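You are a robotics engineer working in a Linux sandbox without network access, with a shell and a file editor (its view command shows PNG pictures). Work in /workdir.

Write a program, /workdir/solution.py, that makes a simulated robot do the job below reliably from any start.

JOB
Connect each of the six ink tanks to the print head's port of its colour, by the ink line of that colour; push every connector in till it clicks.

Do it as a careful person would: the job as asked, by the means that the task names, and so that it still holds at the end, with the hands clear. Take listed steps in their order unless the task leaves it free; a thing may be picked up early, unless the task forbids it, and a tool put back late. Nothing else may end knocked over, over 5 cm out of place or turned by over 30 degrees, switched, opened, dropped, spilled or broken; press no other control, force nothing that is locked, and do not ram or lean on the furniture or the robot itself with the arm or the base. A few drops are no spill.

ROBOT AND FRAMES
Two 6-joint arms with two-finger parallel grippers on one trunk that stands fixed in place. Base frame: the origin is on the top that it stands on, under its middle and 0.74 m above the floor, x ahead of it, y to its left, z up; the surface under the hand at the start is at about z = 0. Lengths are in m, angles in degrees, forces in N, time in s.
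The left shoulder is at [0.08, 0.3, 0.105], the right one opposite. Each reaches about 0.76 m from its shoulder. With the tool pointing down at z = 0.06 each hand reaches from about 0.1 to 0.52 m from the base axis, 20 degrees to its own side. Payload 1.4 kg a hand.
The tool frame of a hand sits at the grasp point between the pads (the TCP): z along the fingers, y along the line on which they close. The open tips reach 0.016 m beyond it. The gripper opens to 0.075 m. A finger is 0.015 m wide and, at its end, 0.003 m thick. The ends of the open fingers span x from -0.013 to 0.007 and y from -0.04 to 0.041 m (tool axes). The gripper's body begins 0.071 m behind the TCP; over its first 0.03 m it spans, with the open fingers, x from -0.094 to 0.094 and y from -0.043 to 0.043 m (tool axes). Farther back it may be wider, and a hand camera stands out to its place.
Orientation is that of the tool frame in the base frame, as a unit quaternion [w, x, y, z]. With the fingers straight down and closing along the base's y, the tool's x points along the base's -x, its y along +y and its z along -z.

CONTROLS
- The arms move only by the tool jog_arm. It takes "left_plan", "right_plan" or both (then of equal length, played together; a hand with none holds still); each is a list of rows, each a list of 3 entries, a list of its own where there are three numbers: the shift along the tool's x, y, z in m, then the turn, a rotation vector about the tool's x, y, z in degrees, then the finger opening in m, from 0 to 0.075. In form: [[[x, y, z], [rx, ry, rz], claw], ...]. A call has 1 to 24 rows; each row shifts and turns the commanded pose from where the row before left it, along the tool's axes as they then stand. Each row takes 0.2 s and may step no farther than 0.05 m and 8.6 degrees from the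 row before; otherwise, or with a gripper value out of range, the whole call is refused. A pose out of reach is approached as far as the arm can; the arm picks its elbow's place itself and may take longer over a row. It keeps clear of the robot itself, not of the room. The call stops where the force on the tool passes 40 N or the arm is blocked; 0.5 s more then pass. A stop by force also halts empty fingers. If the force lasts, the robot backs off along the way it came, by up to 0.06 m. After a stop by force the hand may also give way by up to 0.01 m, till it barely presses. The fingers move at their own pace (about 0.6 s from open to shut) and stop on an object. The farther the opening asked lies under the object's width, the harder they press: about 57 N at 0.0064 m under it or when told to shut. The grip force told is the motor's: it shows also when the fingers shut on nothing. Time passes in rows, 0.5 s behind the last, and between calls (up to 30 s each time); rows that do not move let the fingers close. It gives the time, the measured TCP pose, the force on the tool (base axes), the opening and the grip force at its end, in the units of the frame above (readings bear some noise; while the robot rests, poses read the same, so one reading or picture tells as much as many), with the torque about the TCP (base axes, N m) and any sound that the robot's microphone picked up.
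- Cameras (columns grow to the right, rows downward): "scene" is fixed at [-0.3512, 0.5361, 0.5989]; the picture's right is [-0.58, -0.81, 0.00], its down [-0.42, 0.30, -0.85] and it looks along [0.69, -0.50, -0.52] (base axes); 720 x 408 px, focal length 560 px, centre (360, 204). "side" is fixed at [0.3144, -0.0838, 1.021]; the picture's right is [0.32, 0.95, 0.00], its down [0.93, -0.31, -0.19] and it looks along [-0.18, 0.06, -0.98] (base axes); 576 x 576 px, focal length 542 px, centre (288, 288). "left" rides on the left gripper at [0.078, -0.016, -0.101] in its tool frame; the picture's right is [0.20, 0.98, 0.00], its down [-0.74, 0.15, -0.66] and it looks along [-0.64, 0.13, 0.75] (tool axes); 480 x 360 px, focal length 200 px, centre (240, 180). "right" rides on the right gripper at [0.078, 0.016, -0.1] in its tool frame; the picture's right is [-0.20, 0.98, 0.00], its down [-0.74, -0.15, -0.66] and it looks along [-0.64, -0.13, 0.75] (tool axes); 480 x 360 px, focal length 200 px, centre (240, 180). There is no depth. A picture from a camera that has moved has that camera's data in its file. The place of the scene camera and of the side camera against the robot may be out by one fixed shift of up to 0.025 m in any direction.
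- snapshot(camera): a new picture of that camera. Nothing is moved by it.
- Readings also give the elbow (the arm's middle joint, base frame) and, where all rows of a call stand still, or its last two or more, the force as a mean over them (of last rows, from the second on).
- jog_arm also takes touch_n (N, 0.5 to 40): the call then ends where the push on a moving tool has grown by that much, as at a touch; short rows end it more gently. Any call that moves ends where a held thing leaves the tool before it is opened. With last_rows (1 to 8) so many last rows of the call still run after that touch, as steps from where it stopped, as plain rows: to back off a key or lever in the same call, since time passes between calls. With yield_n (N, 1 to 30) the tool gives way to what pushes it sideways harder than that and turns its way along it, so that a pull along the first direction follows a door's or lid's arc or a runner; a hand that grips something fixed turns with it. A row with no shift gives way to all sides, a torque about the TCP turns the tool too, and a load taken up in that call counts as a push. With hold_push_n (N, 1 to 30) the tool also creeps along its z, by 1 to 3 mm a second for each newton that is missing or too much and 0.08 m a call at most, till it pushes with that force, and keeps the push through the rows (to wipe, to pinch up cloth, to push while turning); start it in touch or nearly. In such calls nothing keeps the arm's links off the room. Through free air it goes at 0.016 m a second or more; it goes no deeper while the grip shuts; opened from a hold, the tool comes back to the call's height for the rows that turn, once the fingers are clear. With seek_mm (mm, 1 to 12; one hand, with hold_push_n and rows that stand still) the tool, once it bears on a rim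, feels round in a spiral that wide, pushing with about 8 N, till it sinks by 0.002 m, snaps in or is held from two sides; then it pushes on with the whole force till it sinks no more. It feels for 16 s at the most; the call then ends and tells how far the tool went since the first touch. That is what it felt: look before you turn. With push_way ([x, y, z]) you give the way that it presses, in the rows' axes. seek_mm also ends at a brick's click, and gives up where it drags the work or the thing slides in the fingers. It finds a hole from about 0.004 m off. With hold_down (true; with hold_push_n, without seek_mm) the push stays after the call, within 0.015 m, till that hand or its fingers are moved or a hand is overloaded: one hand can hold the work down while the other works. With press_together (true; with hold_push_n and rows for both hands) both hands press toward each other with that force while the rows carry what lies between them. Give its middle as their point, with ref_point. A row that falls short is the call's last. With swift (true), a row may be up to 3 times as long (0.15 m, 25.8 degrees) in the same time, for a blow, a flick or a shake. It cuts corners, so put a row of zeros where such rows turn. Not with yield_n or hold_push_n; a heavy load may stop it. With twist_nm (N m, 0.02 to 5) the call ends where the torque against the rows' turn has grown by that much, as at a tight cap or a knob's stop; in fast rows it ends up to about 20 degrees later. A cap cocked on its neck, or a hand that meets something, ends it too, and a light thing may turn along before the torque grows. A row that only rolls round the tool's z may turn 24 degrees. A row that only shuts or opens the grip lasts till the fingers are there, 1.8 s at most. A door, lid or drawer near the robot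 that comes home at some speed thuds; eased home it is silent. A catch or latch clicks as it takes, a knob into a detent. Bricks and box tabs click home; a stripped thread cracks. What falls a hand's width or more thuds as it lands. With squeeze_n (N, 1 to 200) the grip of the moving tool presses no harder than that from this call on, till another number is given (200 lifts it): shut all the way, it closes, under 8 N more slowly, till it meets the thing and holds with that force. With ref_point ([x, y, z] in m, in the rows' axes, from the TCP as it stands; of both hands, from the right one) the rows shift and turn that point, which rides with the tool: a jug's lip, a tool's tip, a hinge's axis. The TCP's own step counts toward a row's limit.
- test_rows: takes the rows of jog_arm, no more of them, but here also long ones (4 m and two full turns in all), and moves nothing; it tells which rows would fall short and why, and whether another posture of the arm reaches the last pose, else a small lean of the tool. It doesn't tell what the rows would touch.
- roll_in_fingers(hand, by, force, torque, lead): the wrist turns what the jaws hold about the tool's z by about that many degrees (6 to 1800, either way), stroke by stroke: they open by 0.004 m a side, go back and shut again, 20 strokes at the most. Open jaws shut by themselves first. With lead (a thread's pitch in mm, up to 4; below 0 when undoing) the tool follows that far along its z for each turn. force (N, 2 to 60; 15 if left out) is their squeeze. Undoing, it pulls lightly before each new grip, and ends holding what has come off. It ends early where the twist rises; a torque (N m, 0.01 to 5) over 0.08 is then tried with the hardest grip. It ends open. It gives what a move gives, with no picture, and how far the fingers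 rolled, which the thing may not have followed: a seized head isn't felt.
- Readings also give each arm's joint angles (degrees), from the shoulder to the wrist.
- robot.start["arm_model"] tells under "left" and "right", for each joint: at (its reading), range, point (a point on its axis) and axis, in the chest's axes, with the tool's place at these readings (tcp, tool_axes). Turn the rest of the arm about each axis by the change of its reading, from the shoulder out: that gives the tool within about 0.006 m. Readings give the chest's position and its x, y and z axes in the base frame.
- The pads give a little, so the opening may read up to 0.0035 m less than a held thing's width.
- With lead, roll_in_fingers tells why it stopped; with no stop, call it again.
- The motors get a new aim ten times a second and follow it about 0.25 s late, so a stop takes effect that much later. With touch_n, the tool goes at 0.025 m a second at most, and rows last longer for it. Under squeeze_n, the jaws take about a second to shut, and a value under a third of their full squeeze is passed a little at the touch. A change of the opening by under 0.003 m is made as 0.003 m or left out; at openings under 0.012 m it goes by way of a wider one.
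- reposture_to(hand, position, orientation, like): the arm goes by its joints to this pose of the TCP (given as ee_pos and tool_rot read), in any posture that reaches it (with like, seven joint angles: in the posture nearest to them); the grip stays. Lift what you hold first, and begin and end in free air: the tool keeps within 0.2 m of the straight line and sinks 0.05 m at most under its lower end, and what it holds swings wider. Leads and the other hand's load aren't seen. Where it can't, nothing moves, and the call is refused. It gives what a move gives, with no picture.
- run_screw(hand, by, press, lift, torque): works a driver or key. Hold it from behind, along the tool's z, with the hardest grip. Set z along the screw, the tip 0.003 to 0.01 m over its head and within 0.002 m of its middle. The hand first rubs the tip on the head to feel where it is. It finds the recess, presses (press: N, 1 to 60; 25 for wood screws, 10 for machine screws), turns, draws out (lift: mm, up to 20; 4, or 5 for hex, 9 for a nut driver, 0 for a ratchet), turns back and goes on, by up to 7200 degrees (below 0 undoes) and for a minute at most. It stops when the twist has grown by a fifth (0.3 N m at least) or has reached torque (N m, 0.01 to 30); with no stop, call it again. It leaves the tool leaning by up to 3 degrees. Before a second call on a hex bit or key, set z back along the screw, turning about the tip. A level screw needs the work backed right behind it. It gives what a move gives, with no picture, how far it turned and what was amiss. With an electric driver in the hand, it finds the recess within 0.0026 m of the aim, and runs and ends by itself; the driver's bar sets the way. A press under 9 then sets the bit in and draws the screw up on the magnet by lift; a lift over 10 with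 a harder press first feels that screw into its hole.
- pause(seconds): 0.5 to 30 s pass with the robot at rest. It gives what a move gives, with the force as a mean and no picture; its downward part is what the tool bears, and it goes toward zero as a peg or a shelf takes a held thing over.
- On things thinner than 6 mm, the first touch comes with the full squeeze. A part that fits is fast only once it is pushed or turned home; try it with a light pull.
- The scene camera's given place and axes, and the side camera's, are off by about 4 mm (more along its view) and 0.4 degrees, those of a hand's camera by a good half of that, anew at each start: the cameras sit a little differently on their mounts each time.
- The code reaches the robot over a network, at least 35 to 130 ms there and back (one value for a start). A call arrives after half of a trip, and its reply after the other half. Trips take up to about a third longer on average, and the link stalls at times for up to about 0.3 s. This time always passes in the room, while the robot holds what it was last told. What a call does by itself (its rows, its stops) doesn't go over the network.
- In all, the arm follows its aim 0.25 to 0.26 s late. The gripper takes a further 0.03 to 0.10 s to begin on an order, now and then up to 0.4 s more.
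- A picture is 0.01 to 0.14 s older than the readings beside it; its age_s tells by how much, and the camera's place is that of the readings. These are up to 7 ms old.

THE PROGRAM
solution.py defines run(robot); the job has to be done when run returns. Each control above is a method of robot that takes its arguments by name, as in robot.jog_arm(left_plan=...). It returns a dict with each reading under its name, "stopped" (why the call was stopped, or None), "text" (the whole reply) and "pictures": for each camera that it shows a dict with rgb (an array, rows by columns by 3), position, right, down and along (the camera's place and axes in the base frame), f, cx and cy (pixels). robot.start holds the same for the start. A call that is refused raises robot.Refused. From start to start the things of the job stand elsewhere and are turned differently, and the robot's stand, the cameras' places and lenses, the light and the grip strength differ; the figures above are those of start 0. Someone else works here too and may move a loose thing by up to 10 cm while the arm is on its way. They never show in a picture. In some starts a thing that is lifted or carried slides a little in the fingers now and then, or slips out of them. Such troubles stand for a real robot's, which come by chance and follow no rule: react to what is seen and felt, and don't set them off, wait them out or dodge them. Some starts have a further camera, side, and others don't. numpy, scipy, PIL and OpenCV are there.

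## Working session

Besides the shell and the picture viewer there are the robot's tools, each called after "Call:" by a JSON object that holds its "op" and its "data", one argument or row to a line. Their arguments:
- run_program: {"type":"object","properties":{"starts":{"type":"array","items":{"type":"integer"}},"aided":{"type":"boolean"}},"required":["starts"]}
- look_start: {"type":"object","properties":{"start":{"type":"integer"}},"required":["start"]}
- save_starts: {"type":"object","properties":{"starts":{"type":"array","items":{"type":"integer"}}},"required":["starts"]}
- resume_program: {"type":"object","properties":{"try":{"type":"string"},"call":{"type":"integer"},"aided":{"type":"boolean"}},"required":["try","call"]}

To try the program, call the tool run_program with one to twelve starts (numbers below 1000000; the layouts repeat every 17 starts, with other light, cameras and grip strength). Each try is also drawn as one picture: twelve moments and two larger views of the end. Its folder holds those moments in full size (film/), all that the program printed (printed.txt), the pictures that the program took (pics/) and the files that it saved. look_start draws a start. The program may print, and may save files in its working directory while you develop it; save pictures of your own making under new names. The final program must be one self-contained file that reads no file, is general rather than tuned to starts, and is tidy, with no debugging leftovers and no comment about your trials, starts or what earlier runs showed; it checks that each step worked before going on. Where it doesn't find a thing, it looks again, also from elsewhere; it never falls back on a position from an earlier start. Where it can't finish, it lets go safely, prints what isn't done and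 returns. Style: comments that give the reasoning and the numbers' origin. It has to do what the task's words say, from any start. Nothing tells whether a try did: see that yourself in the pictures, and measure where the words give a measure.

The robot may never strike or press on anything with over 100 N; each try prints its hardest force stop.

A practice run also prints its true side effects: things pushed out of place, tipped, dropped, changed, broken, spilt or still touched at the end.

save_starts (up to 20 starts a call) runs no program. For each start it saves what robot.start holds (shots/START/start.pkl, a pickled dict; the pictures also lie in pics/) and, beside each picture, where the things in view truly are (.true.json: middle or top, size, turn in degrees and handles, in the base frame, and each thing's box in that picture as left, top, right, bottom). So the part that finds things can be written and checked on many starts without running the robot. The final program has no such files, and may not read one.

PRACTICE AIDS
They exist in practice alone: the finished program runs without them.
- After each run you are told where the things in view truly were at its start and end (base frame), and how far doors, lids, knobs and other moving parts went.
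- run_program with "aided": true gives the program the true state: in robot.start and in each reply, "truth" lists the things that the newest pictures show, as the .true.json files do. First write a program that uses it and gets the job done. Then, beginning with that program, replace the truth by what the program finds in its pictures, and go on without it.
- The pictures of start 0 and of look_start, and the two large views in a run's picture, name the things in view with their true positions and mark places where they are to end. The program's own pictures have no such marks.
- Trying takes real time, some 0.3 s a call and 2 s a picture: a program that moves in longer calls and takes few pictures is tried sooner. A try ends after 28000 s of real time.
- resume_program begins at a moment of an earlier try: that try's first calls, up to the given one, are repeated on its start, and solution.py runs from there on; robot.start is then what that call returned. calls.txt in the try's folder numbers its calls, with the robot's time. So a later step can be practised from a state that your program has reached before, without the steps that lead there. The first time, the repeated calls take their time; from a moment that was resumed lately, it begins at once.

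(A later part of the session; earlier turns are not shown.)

Call:
{"op": "run_program", "data": {
  "starts": [170,171,172,173,174,175,176,177,178,179,180,181],
  "aided": false
}}

```text
start 170: the program ran to its end; ended at 1016 s after 735 calls; force stops 0; side effects: none; picture: runs/023_start170/film.png
truly, at the start (base frame, m): yellow ink line middle [0.166, -0.05, 0.003]; yellow connector middle [0.118, 0.198, 0.008], turned 11.0 degrees; yellow connector middle [0.215, -0.299, 0.008], turned 11.0 degrees; green ink line middle [0.22, 0.143, 0.003]; green connector middle [0.213, 0.395, 0.008], turned 2.0 degrees; green connector middle [0.227, -0.11, 0.008], turned 2.0 degrees; cyan ink line middle [0.28, -0.091, 0.003]; cyan connector middle [0.308, 0.157, 0.008], turned -17.0 degrees; cyan connector middle [0.29, -0.344, 0.008], turned 4.0 degrees; orange ink line middle [0.253, 0.029, 0.003]; orange connector middle [0.261, 0.282, 0.008], turned -1.0 degrees; orange connector middle [0.245, -0.223, 0.008], turned -2.0 degrees; black ink line middle [0.325, -0.034, 0.003]; black connector middle [0.319, 0.219, 0.008], turned 2.0 degrees; black connector middle [0.332, -0.287, 0.008], turned 1.0 degrees; magenta ink line middle [0.346, 0.053, 0.003]
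truly, at the end (base frame, m): yellow ink line middle [0.34, 0.0, 0.028]; yellow connector middle [0.428, 0.188, 0.04], turned -90.0 degrees; yellow connector middle [0.428, -0.188, 0.04], turned 90.0 degrees; green ink line middle [0.314, -0.092, 0.018]; green connector middle [0.428, 0.05, 0.04], turned -90.0 degrees; green connector middle [0.428, -0.234, 0.04], turned 90.0 degrees; cyan ink line middle [0.341, 0.092, 0.025]; cyan connector middle [0.428, 0.28, 0.04], turned -89.0 degrees; cyan connector middle [0.428, -0.096, 0.04], turned 90.0 degrees; orange ink line middle [0.341, -0.091, 0.023]; orange connector middle [0.428, 0.096, 0.04], turned -89.0 degrees; orange connector middle [0.428, -0.28, 0.04], turned 89.0 degrees; black ink line middle [0.316, 0.001, 0.015]; black connector middle [0.428, 0.142, 0.04], turned -90.0 degrees; black connector middle [0.428, -0.142, 0.04], turned 90.0 degrees; magenta ink line middle [0.315, 0.087, 0.016]
All twelve connectors are home.

start 171: the program ran to its end; ended at 1006 s after 732 calls; force stops 0; side effects: none; picture: runs/023_start171/film.png
truly, at the start (base frame, m): yellow ink line middle [0.164, -0.073, 0.003]; yellow connector middle [0.18, 0.179, 0.008], turned -4.0 degrees; yellow connector middle [0.147, -0.326, 0.008], turned -4.0 degrees; green ink line middle [0.339, 0.146, 0.004]; green connector middle [0.322, 0.398, 0.008], turned 4.0 degrees; green connector middle [0.372, -0.104, 0.008], turned 14.0 degrees; cyan ink line middle [0.255, 0.087, 0.003]; cyan connector middle [0.266, 0.34, 0.008], turned -3.0 degrees; cyan connector middle [0.244, -0.165, 0.008], turned -3.0 degrees; orange ink line middle [0.292, 0.008, 0.004]; orange connector middle [0.279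, 0.26, 0.008], turned 3.0 degrees; orange connector middle [0.303, -0.243, 0.008], turned -6.0 degrees; black ink line middle [0.292, -0.051, 0.003]; black connector middle [0.325, 0.2, 0.008], turned -7.0 degrees; black connector middle [0.266, -0.301, 0.008], turned 0.0 degrees; magenta ink line middle [0.347, 0.019, 0.003]
truly, at the end (base frame, m): yellow ink line middle [0.34, -0.002, 0.027]; yellow connector middle [0.428, 0.188, 0.04], turned -89.0 degrees; yellow connector middle [0.428, -0.188, 0.04], turned 90.0 degrees; green ink line middle [0.318, -0.079, 0.013]; green connector middle [0.428, 0.05, 0.04], turned -90.0 degrees; green connector middle [0.428, -0.234, 0.04], turned 90.0 degrees; cyan ink line middle [0.342, 0.1, 0.02]; cyan connector middle [0.428, 0.28, 0.04], turned -90.0 degrees; cyan connector middle [0.428, -0.096, 0.04], turned 90.0 degrees; orange ink line middle [0.342, -0.091, 0.024]; orange connector middle [0.428, 0.096, 0.04], turned -89.0 degrees; orange connector middle [0.428, -0.28, 0.04], turned 90.0 degrees; black ink line middle [0.314, -0.001, 0.017]; black connector middle [0.428, 0.142, 0.04], turned -90.0 degrees; black connector middle [0.428, -0.142, 0.04], turned 90.0 degrees; magenta ink line middle [0.323, 0.074, 0.015]
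All twelve connectors are home.

start 172: the program ran to its end; ended at 1023 s after 723 calls; force stops 0; side effects: none; picture: runs/023_start172/film.png
truly, at the start (base frame, m): yellow ink line middle [0.205, -0.174, 0.004]; yellow connector middle [0.192, 0.078, 0.008], turned 0.0 degrees; yellow connector middle [0.205, -0.426, 0.008], turned 1.0 degrees; green ink line middle [0.209, -0.006, 0.003]; green connector middle [0.236, 0.244, 0.008], turned -2.0 degrees; green connector middle [0.164, -0.252, 0.008], turned 0.0 degrees; cyan ink line middle [0.268, -0.154, 0.003]; cyan connector middle [0.246, 0.098, 0.008], turned 5.0 degrees; cyan connector middle [0.291, -0.406, 0.008], turned 5.0 degrees; orange ink line middle [0.292, 0.025, 0.003]; orange connector middle [0.302, 0.278, 0.008], turned -2.0 degrees; orange connector middle [0.282, -0.227, 0.008], turned -2.0 degrees; black ink line middle [0.339, -0.107, 0.003]; black connector middle [0.32, 0.145, 0.008], turned 4.0 degrees; black connector middle [0.36, -0.359, 0.008], turned 7.0 degrees; magenta ink line middle [0.359, -0.013, 0.003]
truly, at the end (base frame, m): yellow ink line middle [0.341, -0.051, 0.026]; yellow connector middle [0.428, 0.138, 0.04], turned -89.0 degrees; yellow connector middle [0.428, -0.238, 0.04], turned 90.0 degrees; green ink line middle [0.315, -0.138, 0.017]; green connector middle [0.428, 0.0, 0.04], turned -90.0 degrees; green connector middle [0.428, -0.284, 0.04], turned 90.0 degrees; cyan ink line middle [0.342, 0.045, 0.022]; cyan connector middle [0.428, 0.23, 0.04], turned -89.0 degrees; cyan connector middle [0.428, -0.146, 0.04], turned 90.0 degrees; orange ink line middle [0.345, -0.138, 0.02]; orange connector middle [0.428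, 0.046, 0.04], turned -89.0 degrees; orange connector middle [0.428, -0.33, 0.04], turned 89.0 degrees; black ink line middle [0.321, -0.033, 0.017]; black connector middle [0.428, 0.092, 0.04], turned -90.0 degrees; black connector middle [0.428, -0.192, 0.04], turned 90.0 degrees; magenta ink line middle [0.318, 0.032, 0.014]
All twelve connectors are home.

start 173: the program ran to its end; ended at 1002 s after 687 calls; force stops 0; side effects: none; picture: runs/023_start173/film.png
truly, at the start (base frame, m): yellow ink line middle [0.162, -0.032, 0.003]; yellow connector middle [0.179, 0.221, 0.008], turned -4.0 degrees; yellow connector middle [0.146, -0.284, 0.008], turned -4.0 degrees; green ink line middle [0.211, -0.029, 0.003]; green connector middle [0.213, 0.224, 0.008], turned 0.0 degrees; green connector middle [0.21, -0.282, 0.008], turned 0.0 degrees; cyan ink line middle [0.289, -0.102, 0.003]; cyan connector middle [0.275, 0.151, 0.008], turned 3.0 degrees; cyan connector middle [0.306, -0.354, 0.008], turned 3.0 degrees; orange ink line middle [0.301, 0.017, 0.003]; orange connector middle [0.295, 0.269, 0.008], turned 0.0 degrees; orange connector middle [0.28, -0.232, 0.008], turned -19.0 degrees; black ink line middle [0.355, -0.095, 0.003]; black connector middle [0.354, 0.158, 0.008], turned 0.0 degrees; black connector middle [0.357, -0.348, 0.008], turned 0.0 degrees; magenta ink line middle [0.366, 0.022, 0.003]
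truly, at the end (base frame, m): yellow ink line middle [0.34, 0.0, 0.027]; yellow connector middle [0.428, 0.188, 0.04], turned -89.0 degrees; yellow connector middle [0.428, -0.188, 0.04], turned 90.0 degrees; green ink line middle [0.314, -0.092, 0.017]; green connector middle [0.428, 0.05, 0.04], turned -90.0 degrees; green connector middle [0.428, -0.234, 0.04], turned 90.0 degrees; cyan ink line middle [0.342, 0.09, 0.021]; cyan connector middle [0.428, 0.28, 0.04], turned -89.0 degrees; cyan connector middle [0.428, -0.096, 0.04], turned 89.0 degrees; orange ink line middle [0.342, -0.092, 0.022]; orange connector middle [0.428, 0.096, 0.04], turned -89.0 degrees; orange connector middle [0.428, -0.28, 0.04], turned 90.0 degrees; black ink line middle [0.322, 0.021, 0.019]; black connector middle [0.428, 0.142, 0.04], turned -90.0 degrees; black connector middle [0.428, -0.142, 0.04], turned 90.0 degrees; magenta ink line middle [0.315, 0.088, 0.016]
All twelve connectors are home.

start 174: the program ran to its end; ended at 910 s after 656 calls; force stops 0; side effects: none; picture: runs/023_start174/film.png
truly, at the start (base frame, m): yellow ink line middle [0.176, -0.165, 0.003]; yellow connector middle [0.173, 0.088, 0.008], turned 1.0 degrees; yellow connector middle [0.18, -0.418, 0.008], turned 1.0 degrees; green ink line middle [0.194, -0.022, 0.003]; green connector middle [0.168, 0.23, 0.008], turned 6.0 degrees; green connector middle [0.219, -0.274, 0.008], turned 6.0 degrees; cyan ink line middle [0.26, -0.106, 0.003]; cyan connector middle [0.27, 0.146, 0.008], turned -9.0 degrees; cyan connector middle [0.259, -0.359, 0.008], turned -1.0 degrees; orange ink line middle [0.276, 0.008, 0.003]; orange connector middle [0.251, 0.26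, 0.008], turned 6.0 degrees; orange connector middle [0.3, -0.244, 0.008], turned 6.0 degrees; black ink line middle [0.337, -0.064, 0.003]; black connector middle [0.332, 0.189, 0.008], turned 1.0 degrees; black connector middle [0.341, -0.317, 0.008], turned 1.0 degrees; magenta ink line middle [0.373, -0.025, 0.003]
truly, at the end (base frame, m): yellow ink line middle [0.34, -0.05, 0.028]; yellow connector middle [0.428, 0.138, 0.04], turned -89.0 degrees; yellow connector middle [0.428, -0.238, 0.04], turned 89.0 degrees; green ink line middle [0.314, -0.143, 0.018]; green connector middle [0.428, 0.0, 0.04], turned -90.0 degrees; green connector middle [0.428, -0.284, 0.04], turned 90.0 degrees; cyan ink line middle [0.345, 0.033, 0.027]; cyan connector middle [0.428, 0.23, 0.04], turned 92.0 degrees; cyan connector middle [0.428, -0.146, 0.04], turned -120.0 degrees; orange ink line middle [0.341, -0.14, 0.024]; orange connector middle [0.428, 0.046, 0.04], turned -89.0 degrees; orange connector middle [0.428, -0.33, 0.04], turned 90.0 degrees; black ink line middle [0.315, -0.049, 0.015]; black connector middle [0.428, 0.092, 0.04], turned -90.0 degrees; black connector middle [0.428, -0.192, 0.04], turned 90.0 degrees; magenta ink line middle [0.316, 0.053, 0.016]
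All twelve connectors are home.

start 175: the program ran to its end; ended at 993 s after 722 calls; force stops 0; side effects: none; picture: runs/023_start175/film.png
truly, at the start (base frame, m): yellow ink line middle [0.168, 0.081, 0.003]; yellow connector middle [0.148, 0.333, 0.008], turned 5.0 degrees; yellow connector middle [0.188, -0.172, 0.008], turned 5.0 degrees; green ink line middle [0.213, -0.033, 0.003]; green connector middle [0.211, 0.22, 0.008], turned 0.0 degrees; green connector middle [0.214, -0.286, 0.008], turned 0.0 degrees; cyan ink line middle [0.264, -0.074, 0.003]; cyan connector middle [0.267, 0.179, 0.008], turned -1.0 degrees; cyan connector middle [0.261, -0.327, 0.008], turned -1.0 degrees; orange ink line middle [0.305, 0.046, 0.003]; orange connector middle [0.332, 0.297, 0.008], turned -6.0 degrees; orange connector middle [0.279, -0.206, 0.008], turned -6.0 degrees; black ink line middle [0.324, -0.053, 0.003]; black connector middle [0.335, 0.2, 0.008], turned -3.0 degrees; black connector middle [0.313, -0.306, 0.008], turned -3.0 degrees; magenta ink line middle [0.371, -0.042, 0.003]
truly, at the end (base frame, m): yellow ink line middle [0.409, 0.028, 0.046]; yellow connector middle [0.428, 0.189, 0.04], turned -92.0 degrees; yellow connector middle [0.428, -0.187, 0.04], turned 88.0 degrees; green ink line middle [0.314, -0.091, 0.018]; green connector middle [0.428, 0.05, 0.04], turned -90.0 degrees; green connector middle [0.428, -0.234, 0.04], turned 90.0 degrees; cyan ink line middle [0.34, 0.092, 0.026]; cyan connector middle [0.428, 0.28, 0.04], turned -89.0 degrees; cyan connector middle [0.428, -0.096, 0.04], turned 90.0 degrees; orange ink line middle [0.341, -0.091, 0.023]; orange connector middle [0.428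, 0.096, 0.04], turned -90.0 degrees; orange connector middle [0.428, -0.28, 0.04], turned 89.0 degrees; black ink line middle [0.316, 0.006, 0.015]; black connector middle [0.428, 0.142, 0.04], turned -90.0 degrees; black connector middle [0.428, -0.142, 0.04], turned 90.0 degrees; magenta ink line middle [0.316, 0.085, 0.015]
All twelve connectors are home.

start 176: the program ran to its end; ended at 839 s after 618 calls; force stops 0; side effects: none; picture: runs/023_start176/film.png
truly, at the start (base frame, m): yellow ink line middle [0.236, -0.166, 0.003]; yellow connector middle [0.221, 0.086, 0.008], turned 9.0 degrees; yellow connector middle [0.234, -0.419, 0.008], turned -1.0 degrees; green ink line middle [0.187, -0.02, 0.003]; green connector middle [0.161, 0.232, 0.008], turned 6.0 degrees; green connector middle [0.212, -0.271, 0.008], turned 6.0 degrees; cyan ink line middle [0.254, -0.042, 0.003]; cyan connector middle [0.243, 0.211, 0.008], turned 4.0 degrees; cyan connector middle [0.262, -0.295, 0.008], turned 2.0 degrees; orange ink line middle [0.321, 0.091, 0.003]; orange connector middle [0.346, 0.343, 0.008], turned -5.0 degrees; orange connector middle [0.273, -0.156, 0.008], turned -18.0 degrees; black ink line middle [0.313, -0.122, 0.003]; black connector middle [0.34, 0.129, 0.008], turned -4.0 degrees; black connector middle [0.274, -0.372, 0.008], turned -8.0 degrees; magenta ink line middle [0.355, -0.029, 0.003]
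truly, at the end (base frame, m): yellow ink line middle [0.341, -0.05, 0.026]; yellow connector middle [0.428, 0.138, 0.04], turned -89.0 degrees; yellow connector middle [0.428, -0.238, 0.04], turned 89.0 degrees; green ink line middle [0.314, -0.143, 0.019]; green connector middle [0.428, 0.0, 0.04], turned -90.0 degrees; green connector middle [0.428, -0.284, 0.04], turned 90.0 degrees; cyan ink line middle [0.342, 0.041, 0.023]; cyan connector middle [0.428, 0.23, 0.04], turned -90.0 degrees; cyan connector middle [0.428, -0.146, 0.04], turned 89.0 degrees; orange ink line middle [0.342, -0.136, 0.024]; orange connector middle [0.428, 0.046, 0.04], turned -90.0 degrees; orange connector middle [0.428, -0.33, 0.04], turned 89.0 degrees; black ink line middle [0.317, -0.049, 0.015]; black connector middle [0.428, 0.092, 0.04], turned -90.0 degrees; black connector middle [0.428, -0.192, 0.04], turned 90.0 degrees; magenta ink line middle [0.316, 0.036, 0.015]
All twelve connectors are home.

start 177: the program ran to its end; ended at 1032 s after 719 calls; force stops 0; side effects: none; picture: runs/023_start177/film.png
truly, at the start (base frame, m): yellow ink line middle [0.187, -0.034, 0.003]; yellow connector middle [0.194, 0.219, 0.008], turned -1.0 degrees; yellow connector middle [0.181, -0.287, 0.008], turned -1.0 degrees; green ink line middle [0.213, 0.073, 0.003]; green connector middle [0.22, 0.325, 0.008], turned -2.0 degrees; green connector middle [0.206, -0.18, 0.008], turned -2.0 degrees; cyan ink line middle [0.262, -0.042, 0.003]; cyan connector middle [0.242, 0.21, 0.008], turned 5.0 degrees; cyan connector middle [0.282, -0.294, 0.008], turned 5.0 degrees; orange ink line middle [0.287, 0.128, 0.003]; orange connector middle [0.289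, 0.381, 0.008], turned -1.0 degrees; orange connector middle [0.284, -0.125, 0.008], turned -1.0 degrees; black ink line middle [0.328, 0.093, 0.003]; black connector middle [0.33, 0.346, 0.008], turned 0.0 degrees; black connector middle [0.326, -0.16, 0.008], turned 0.0 degrees; magenta ink line middle [0.372, 0.066, 0.003]
truly, at the end (base frame, m): yellow ink line middle [0.343, 0.048, 0.027]; yellow connector middle [0.428, 0.238, 0.04], turned -90.0 degrees; yellow connector middle [0.428, -0.138, 0.04], turned 90.0 degrees; green ink line middle [0.315, -0.04, 0.018]; green connector middle [0.428, 0.1, 0.04], turned -90.0 degrees; green connector middle [0.428, -0.184, 0.04], turned 90.0 degrees; cyan ink line middle [0.34, 0.14, 0.024]; cyan connector middle [0.428, 0.33, 0.04], turned -89.0 degrees; cyan connector middle [0.428, -0.046, 0.04], turned 89.0 degrees; orange ink line middle [0.341, -0.04, 0.022]; orange connector middle [0.428, 0.146, 0.04], turned -89.0 degrees; orange connector middle [0.428, -0.23, 0.04], turned 89.0 degrees; black ink line middle [0.315, 0.051, 0.014]; black connector middle [0.428, 0.192, 0.04], turned -90.0 degrees; black connector middle [0.428, -0.092, 0.04], turned 90.0 degrees; magenta ink line middle [0.316, 0.141, 0.015]
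All twelve connectors are home.

start 178: the program ran to its end; ended at 945 s after 669 calls; force stops 0; side effects: none; picture: runs/023_start178/film.png
truly, at the start (base frame, m): yellow ink line middle [0.175, -0.131, 0.003]; yellow connector middle [0.125, 0.117, 0.008], turned 11.0 degrees; yellow connector middle [0.224, -0.379, 0.008], turned 11.0 degrees; green ink line middle [0.202, -0.008, 0.003]; green connector middle [0.185, 0.244, 0.008], turned 4.0 degrees; green connector middle [0.22, -0.261, 0.008], turned 4.0 degrees; cyan ink line middle [0.262, -0.03, 0.003]; cyan connector middle [0.266, 0.223, 0.008], turned -1.0 degrees; cyan connector middle [0.259, -0.283, 0.008], turned -1.0 degrees; orange ink line middle [0.303, 0.088, 0.003]; orange connector middle [0.305, 0.341, 0.008], turned 0.0 degrees; orange connector middle [0.301, -0.165, 0.008], turned 0.0 degrees; black ink line middle [0.346, -0.1, 0.003]; black connector middle [0.319, 0.152, 0.008], turned 4.0 degrees; black connector middle [0.377, -0.351, 0.008], turned 7.0 degrees; magenta ink line middle [0.357, 0.03, 0.003]
truly, at the end (base frame, m): yellow ink line middle [0.34, 0.0, 0.027]; yellow connector middle [0.428, 0.188, 0.04], turned -90.0 degrees; yellow connector middle [0.428, -0.188, 0.04], turned 89.0 degrees; green ink line middle [0.314, -0.091, 0.017]; green connector middle [0.428, 0.05, 0.04], turned -90.0 degrees; green connector middle [0.428, -0.234, 0.04], turned 90.0 degrees; cyan ink line middle [0.346, 0.085, 0.024]; cyan connector middle [0.428, 0.28, 0.04], turned -90.0 degrees; cyan connector middle [0.428, -0.096, 0.04], turned 90.0 degrees; orange ink line middle [0.342, -0.085, 0.023]; orange connector middle [0.428,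 0.096, 0.04], turned -89.0 degrees; orange connector middle [0.428, -0.28, 0.04], turned 89.0 degrees; black ink line middle [0.316, -0.001, 0.014]; black connector middle [0.428, 0.142, 0.04], turned -90.0 degrees; black connector middle [0.428, -0.142, 0.04], turned 90.0 degrees; magenta ink line middle [0.315, 0.086, 0.015]
All twelve connectors are home.

start 179: the program ran to its end; ended at 1098 s after 731 calls; force stops 0; side effects: none; picture: runs/023_start179/film.png
truly, at the start (base frame, m): yellow ink line middle [0.177, 0.094, 0.003]; yellow connector middle [0.186, 0.347, 0.008], turned -1.0 degrees; yellow connector middle [0.147, -0.156, 0.008], turned -14.0 degrees; green ink line middle [0.195, -0.006, 0.003]; green connector middle [0.217, 0.246, 0.008], turned -5.0 degrees; green connector middle [0.171, -0.257, 0.008], turned -9.0 degrees; cyan ink line middle [0.255, 0.094, 0.003]; cyan connector middle [0.265, 0.347, 0.008], turned -2.0 degrees; cyan connector middle [0.244, -0.159, 0.008], turned -2.0 degrees; orange ink line middle [0.302, 0.049, 0.003]; orange connector middle [0.298, 0.302, 0.008], turned 1.0 degrees; orange connector middle [0.305, -0.204, 0.008], turned 1.0 degrees; black ink line middle [0.34, -0.028, 0.003]; black connector middle [0.314, 0.223, 0.008], turned 6.0 degrees; black connector middle [0.367, -0.28, 0.008], turned 6.0 degrees; magenta ink line middle [0.365, 0.107, 0.003]
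truly, at the end (base frame, m): yellow ink line middle [0.34, 0.05, 0.027]; yellow connector middle [0.428, 0.238, 0.04], turned -89.0 degrees; yellow connector middle [0.428, -0.138, 0.04], turned 89.0 degrees; green ink line middle [0.314, -0.043, 0.018]; green connector middle [0.428, 0.1, 0.04], turned -90.0 degrees; green connector middle [0.428, -0.184, 0.04], turned 90.0 degrees; cyan ink line middle [0.343, 0.141, 0.022]; cyan connector middle [0.428, 0.33, 0.04], turned -89.0 degrees; cyan connector middle [0.428, -0.046, 0.04], turned 89.0 degrees; orange ink line middle [0.341, -0.037, 0.023]; orange connector middle [0.428, 0.146, 0.04], turned -89.0 degrees; orange connector middle [0.428, -0.23, 0.04], turned 89.0 degrees; black ink line middle [0.32, 0.067, 0.016]; black connector middle [0.428, 0.192, 0.04], turned -90.0 degrees; black connector middle [0.428, -0.092, 0.04], turned 90.0 degrees; magenta ink line middle [0.314, 0.139, 0.016]
All twelve connectors are home.

start 180: the program ran to its end; ended at 848 s after 637 calls; force stops 0; side effects: none; picture: runs/023_start180/film.png
truly, at the start (base frame, m): yellow ink line middle [0.158, -0.185, 0.003]; yellow connector middle [0.161, 0.068, 0.008], turned -1.0 degrees; green ink line middle [0.202, -0.067, 0.003]; green connector middle [0.189, 0.186, 0.008], turned 3.0 degrees; green connector middle [0.215, -0.319, 0.008], turned 2.0 degrees; cyan ink line middle [0.243, -0.148, 0.003]; cyan connector middle [0.269, 0.104, 0.008], turned -6.0 degrees; cyan connector middle [0.217, -0.399, 0.008], turned -7.0 degrees; orange ink line middle [0.288, -0.029, 0.004]; orange connector middle [0.295, 0.223, 0.008], turned -2.0 degrees; orange connector middle [0.308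, -0.279, 0.008], turned 2.0 degrees; black ink line middle [0.305, -0.162, 0.003]; black connector middle [0.328, 0.088, 0.008], turned 3.0 degrees; black connector middle [0.282, -0.413, 0.008], turned -5.0 degrees; magenta ink line middle [0.368, -0.162, 0.003]; magenta connector middle [0.37, 0.091, 0.008], turned 0.0 degrees
truly, at the end (base frame, m): yellow ink line middle [0.341, -0.1, 0.024]; yellow connector middle [0.428, 0.088, 0.04], turned -90.0 degrees; green ink line middle [0.314, -0.192, 0.017]; green connector middle [0.428, -0.05, 0.04], turned -90.0 degrees; green connector middle [0.428, -0.334, 0.04], turned 90.0 degrees; cyan ink line middle [0.342, -0.01, 0.019]; cyan connector middle [0.428, 0.18, 0.04], turned -89.0 degrees; cyan connector middle [0.428, -0.196, 0.04], turned 89.0 degrees; orange ink line middle [0.34, -0.186, 0.021]; orange connector middle [0.428, -0.004, 0.04], turned -89.0 degrees; orange connector middle [0.428, -0.38, 0.04], turned 89.0 degrees; black ink line middle [0.329, -0.115, 0.016]; black connector middle [0.428, 0.042, 0.04], turned -90.0 degrees; black connector middle [0.428, -0.242, 0.04], turned 90.0 degrees; magenta ink line middle [0.329, -0.035, 0.014]; magenta connector middle [0.428, 0.134, 0.04], turned -89.0 degrees
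All twelve connectors are home.

start 181: the program ran to its end; ended at 888 s after 630 calls; force stops 0; side effects: none; picture: runs/023_start181/film.png
truly, at the start (base frame, m): yellow ink line middle [0.17, 0.06, 0.003]; yellow connector middle [0.159, 0.312, 0.008], turned 3.0 degrees; yellow connector middle [0.181, -0.193, 0.008], turned 3.0 degrees; green ink line middle [0.219, 0.151, 0.003]; green connector middle [0.215, 0.404, 0.008], turned 1.0 degrees; green connector middle [0.223, -0.102, 0.008], turned 1.0 degrees; cyan ink line middle [0.269, 0.011, 0.003]; cyan connector middle [0.243, 0.262, 0.008], turned 6.0 degrees; cyan connector middle [0.296, -0.241, 0.008], turned 6.0 degrees; orange ink line middle [0.296, 0.196, 0.003]; orange connector middle [0.28, 0.449, 0.008], turned 4.0 degrees; orange connector middle [0.312, -0.056, 0.008], turned 4.0 degrees; black ink line middle [0.341, -0.021, 0.005]; black connector middle [0.358, 0.229, 0.008], turned 5.0 degrees; black connector middle [0.371, -0.261, 0.008], turned 29.0 degrees; magenta ink line middle [0.345, 0.132, 0.003]
truly, at the end (base frame, m): yellow ink line middle [0.34, 0.1, 0.026]; yellow connector middle [0.428, 0.288, 0.04], turned -90.0 degrees; yellow connector middle [0.428, -0.088, 0.04], turned 90.0 degrees; green ink line middle [0.314, 0.006, 0.017]; green connector middle [0.428, 0.15, 0.04], turned -90.0 degrees; green connector middle [0.428, -0.134, 0.04], turned 90.0 degrees; cyan ink line middle [0.342, 0.191, 0.022]; cyan connector middle [0.428, 0.38, 0.04], turned -90.0 degrees; cyan connector middle [0.428, 0.004, 0.04], turned 89.0 degrees; orange ink line middle [0.34, 0.008, 0.022]; orange connector middle [0.428, 0.196, 0.04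], turned -90.0 degrees; orange connector middle [0.428, -0.18, 0.04], turned 89.0 degrees; black ink line middle [0.318, 0.108, 0.014]; black connector middle [0.428, 0.242, 0.04], turned -90.0 degrees; black connector middle [0.428, -0.042, 0.04], turned 90.0 degrees; magenta ink line middle [0.316, 0.187, 0.018]
All twelve connectors are home.
```

```bash
cd /workdir && ls runs/023_start174 runs/023_start174/film; ls runs/023_start174/pics | tail -12; head -c 600 runs/023_start174/printed.txt; python3 - <<'E'
import glob,cv2,numpy as np
rows=[]
for half,starts in enumerate((range(170,176),range(176,182))):
    rows=[]
    for s in starts:
        f=sorted(glob.glob(f'runs/023_start{s}/pics/*.png'))
        print(s,len(f),[x.split('/')[-1] for x in f[-4:]])
        ims=[cv2.imread(x)[60:300,30:450].copy() for x in f[-4:]]
        cv2.putText(ims[0],str(s),(4,20),0,0.7,(0,255,255),2)
        rows.append(np.hstack(ims))
    cv2.imwrite(f'viz/final{half}.png',np.vstack(rows))
E
```

```text
runs/023_start174:
calls.txt
film
film.png
pics
printed.txt
solution.py

runs/023_start174/film:
00_0s.png
01_39s.png
02_66s.png
03_114s.png
04_165s.png
05_227s.png
06_283s.png
07_392s.png
08_542s.png
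09_706s.png
10_784s.png
11_910s.png
676_left.json
676_left.png
679_left.json
679_left.png
698_left.json
698_left.png
700_left.json
700_left.png
706_right.json
706_right.png
708_right.json
708_right.png
All twelve connectors are home.
170 75 ['780_left.png', '783_left.png', '785_left.png', '791_right.png']
171 77 ['777_left.png', '779_left.png', '781_left.png', '788_right.png']
172 74 ['767_left.png', '769_left.png', '775_right.png', '777_right.png']
173 75 ['732_left.png', '734_left.png', '736_left.png', '742_right.png']
174 72 ['698_left.png', '700_left.png', '706_right.png', '708_right.png']
175 80 ['769_left.png', '771_left.png', '773_left.png', '777_right.png']
176 67 ['660_left.png', '662_left.png', '667_right.png', '669_right.png']
177 74 ['765_left.png', '767_left.png', '769_left.png', '774_right.png']
178 73 ['715_left.png', '717_left.png', '719_left.png', '724_right.png']
179 83 ['778_left.png', '780_left.png', '782_left.png', '787_right.png']
180 68 ['679_left.png', '681_left.png', '685_right.png', '687_right.png']
181 69 ['673_left.png', '675_left.png', '677_left.png', '683_right.png']
```

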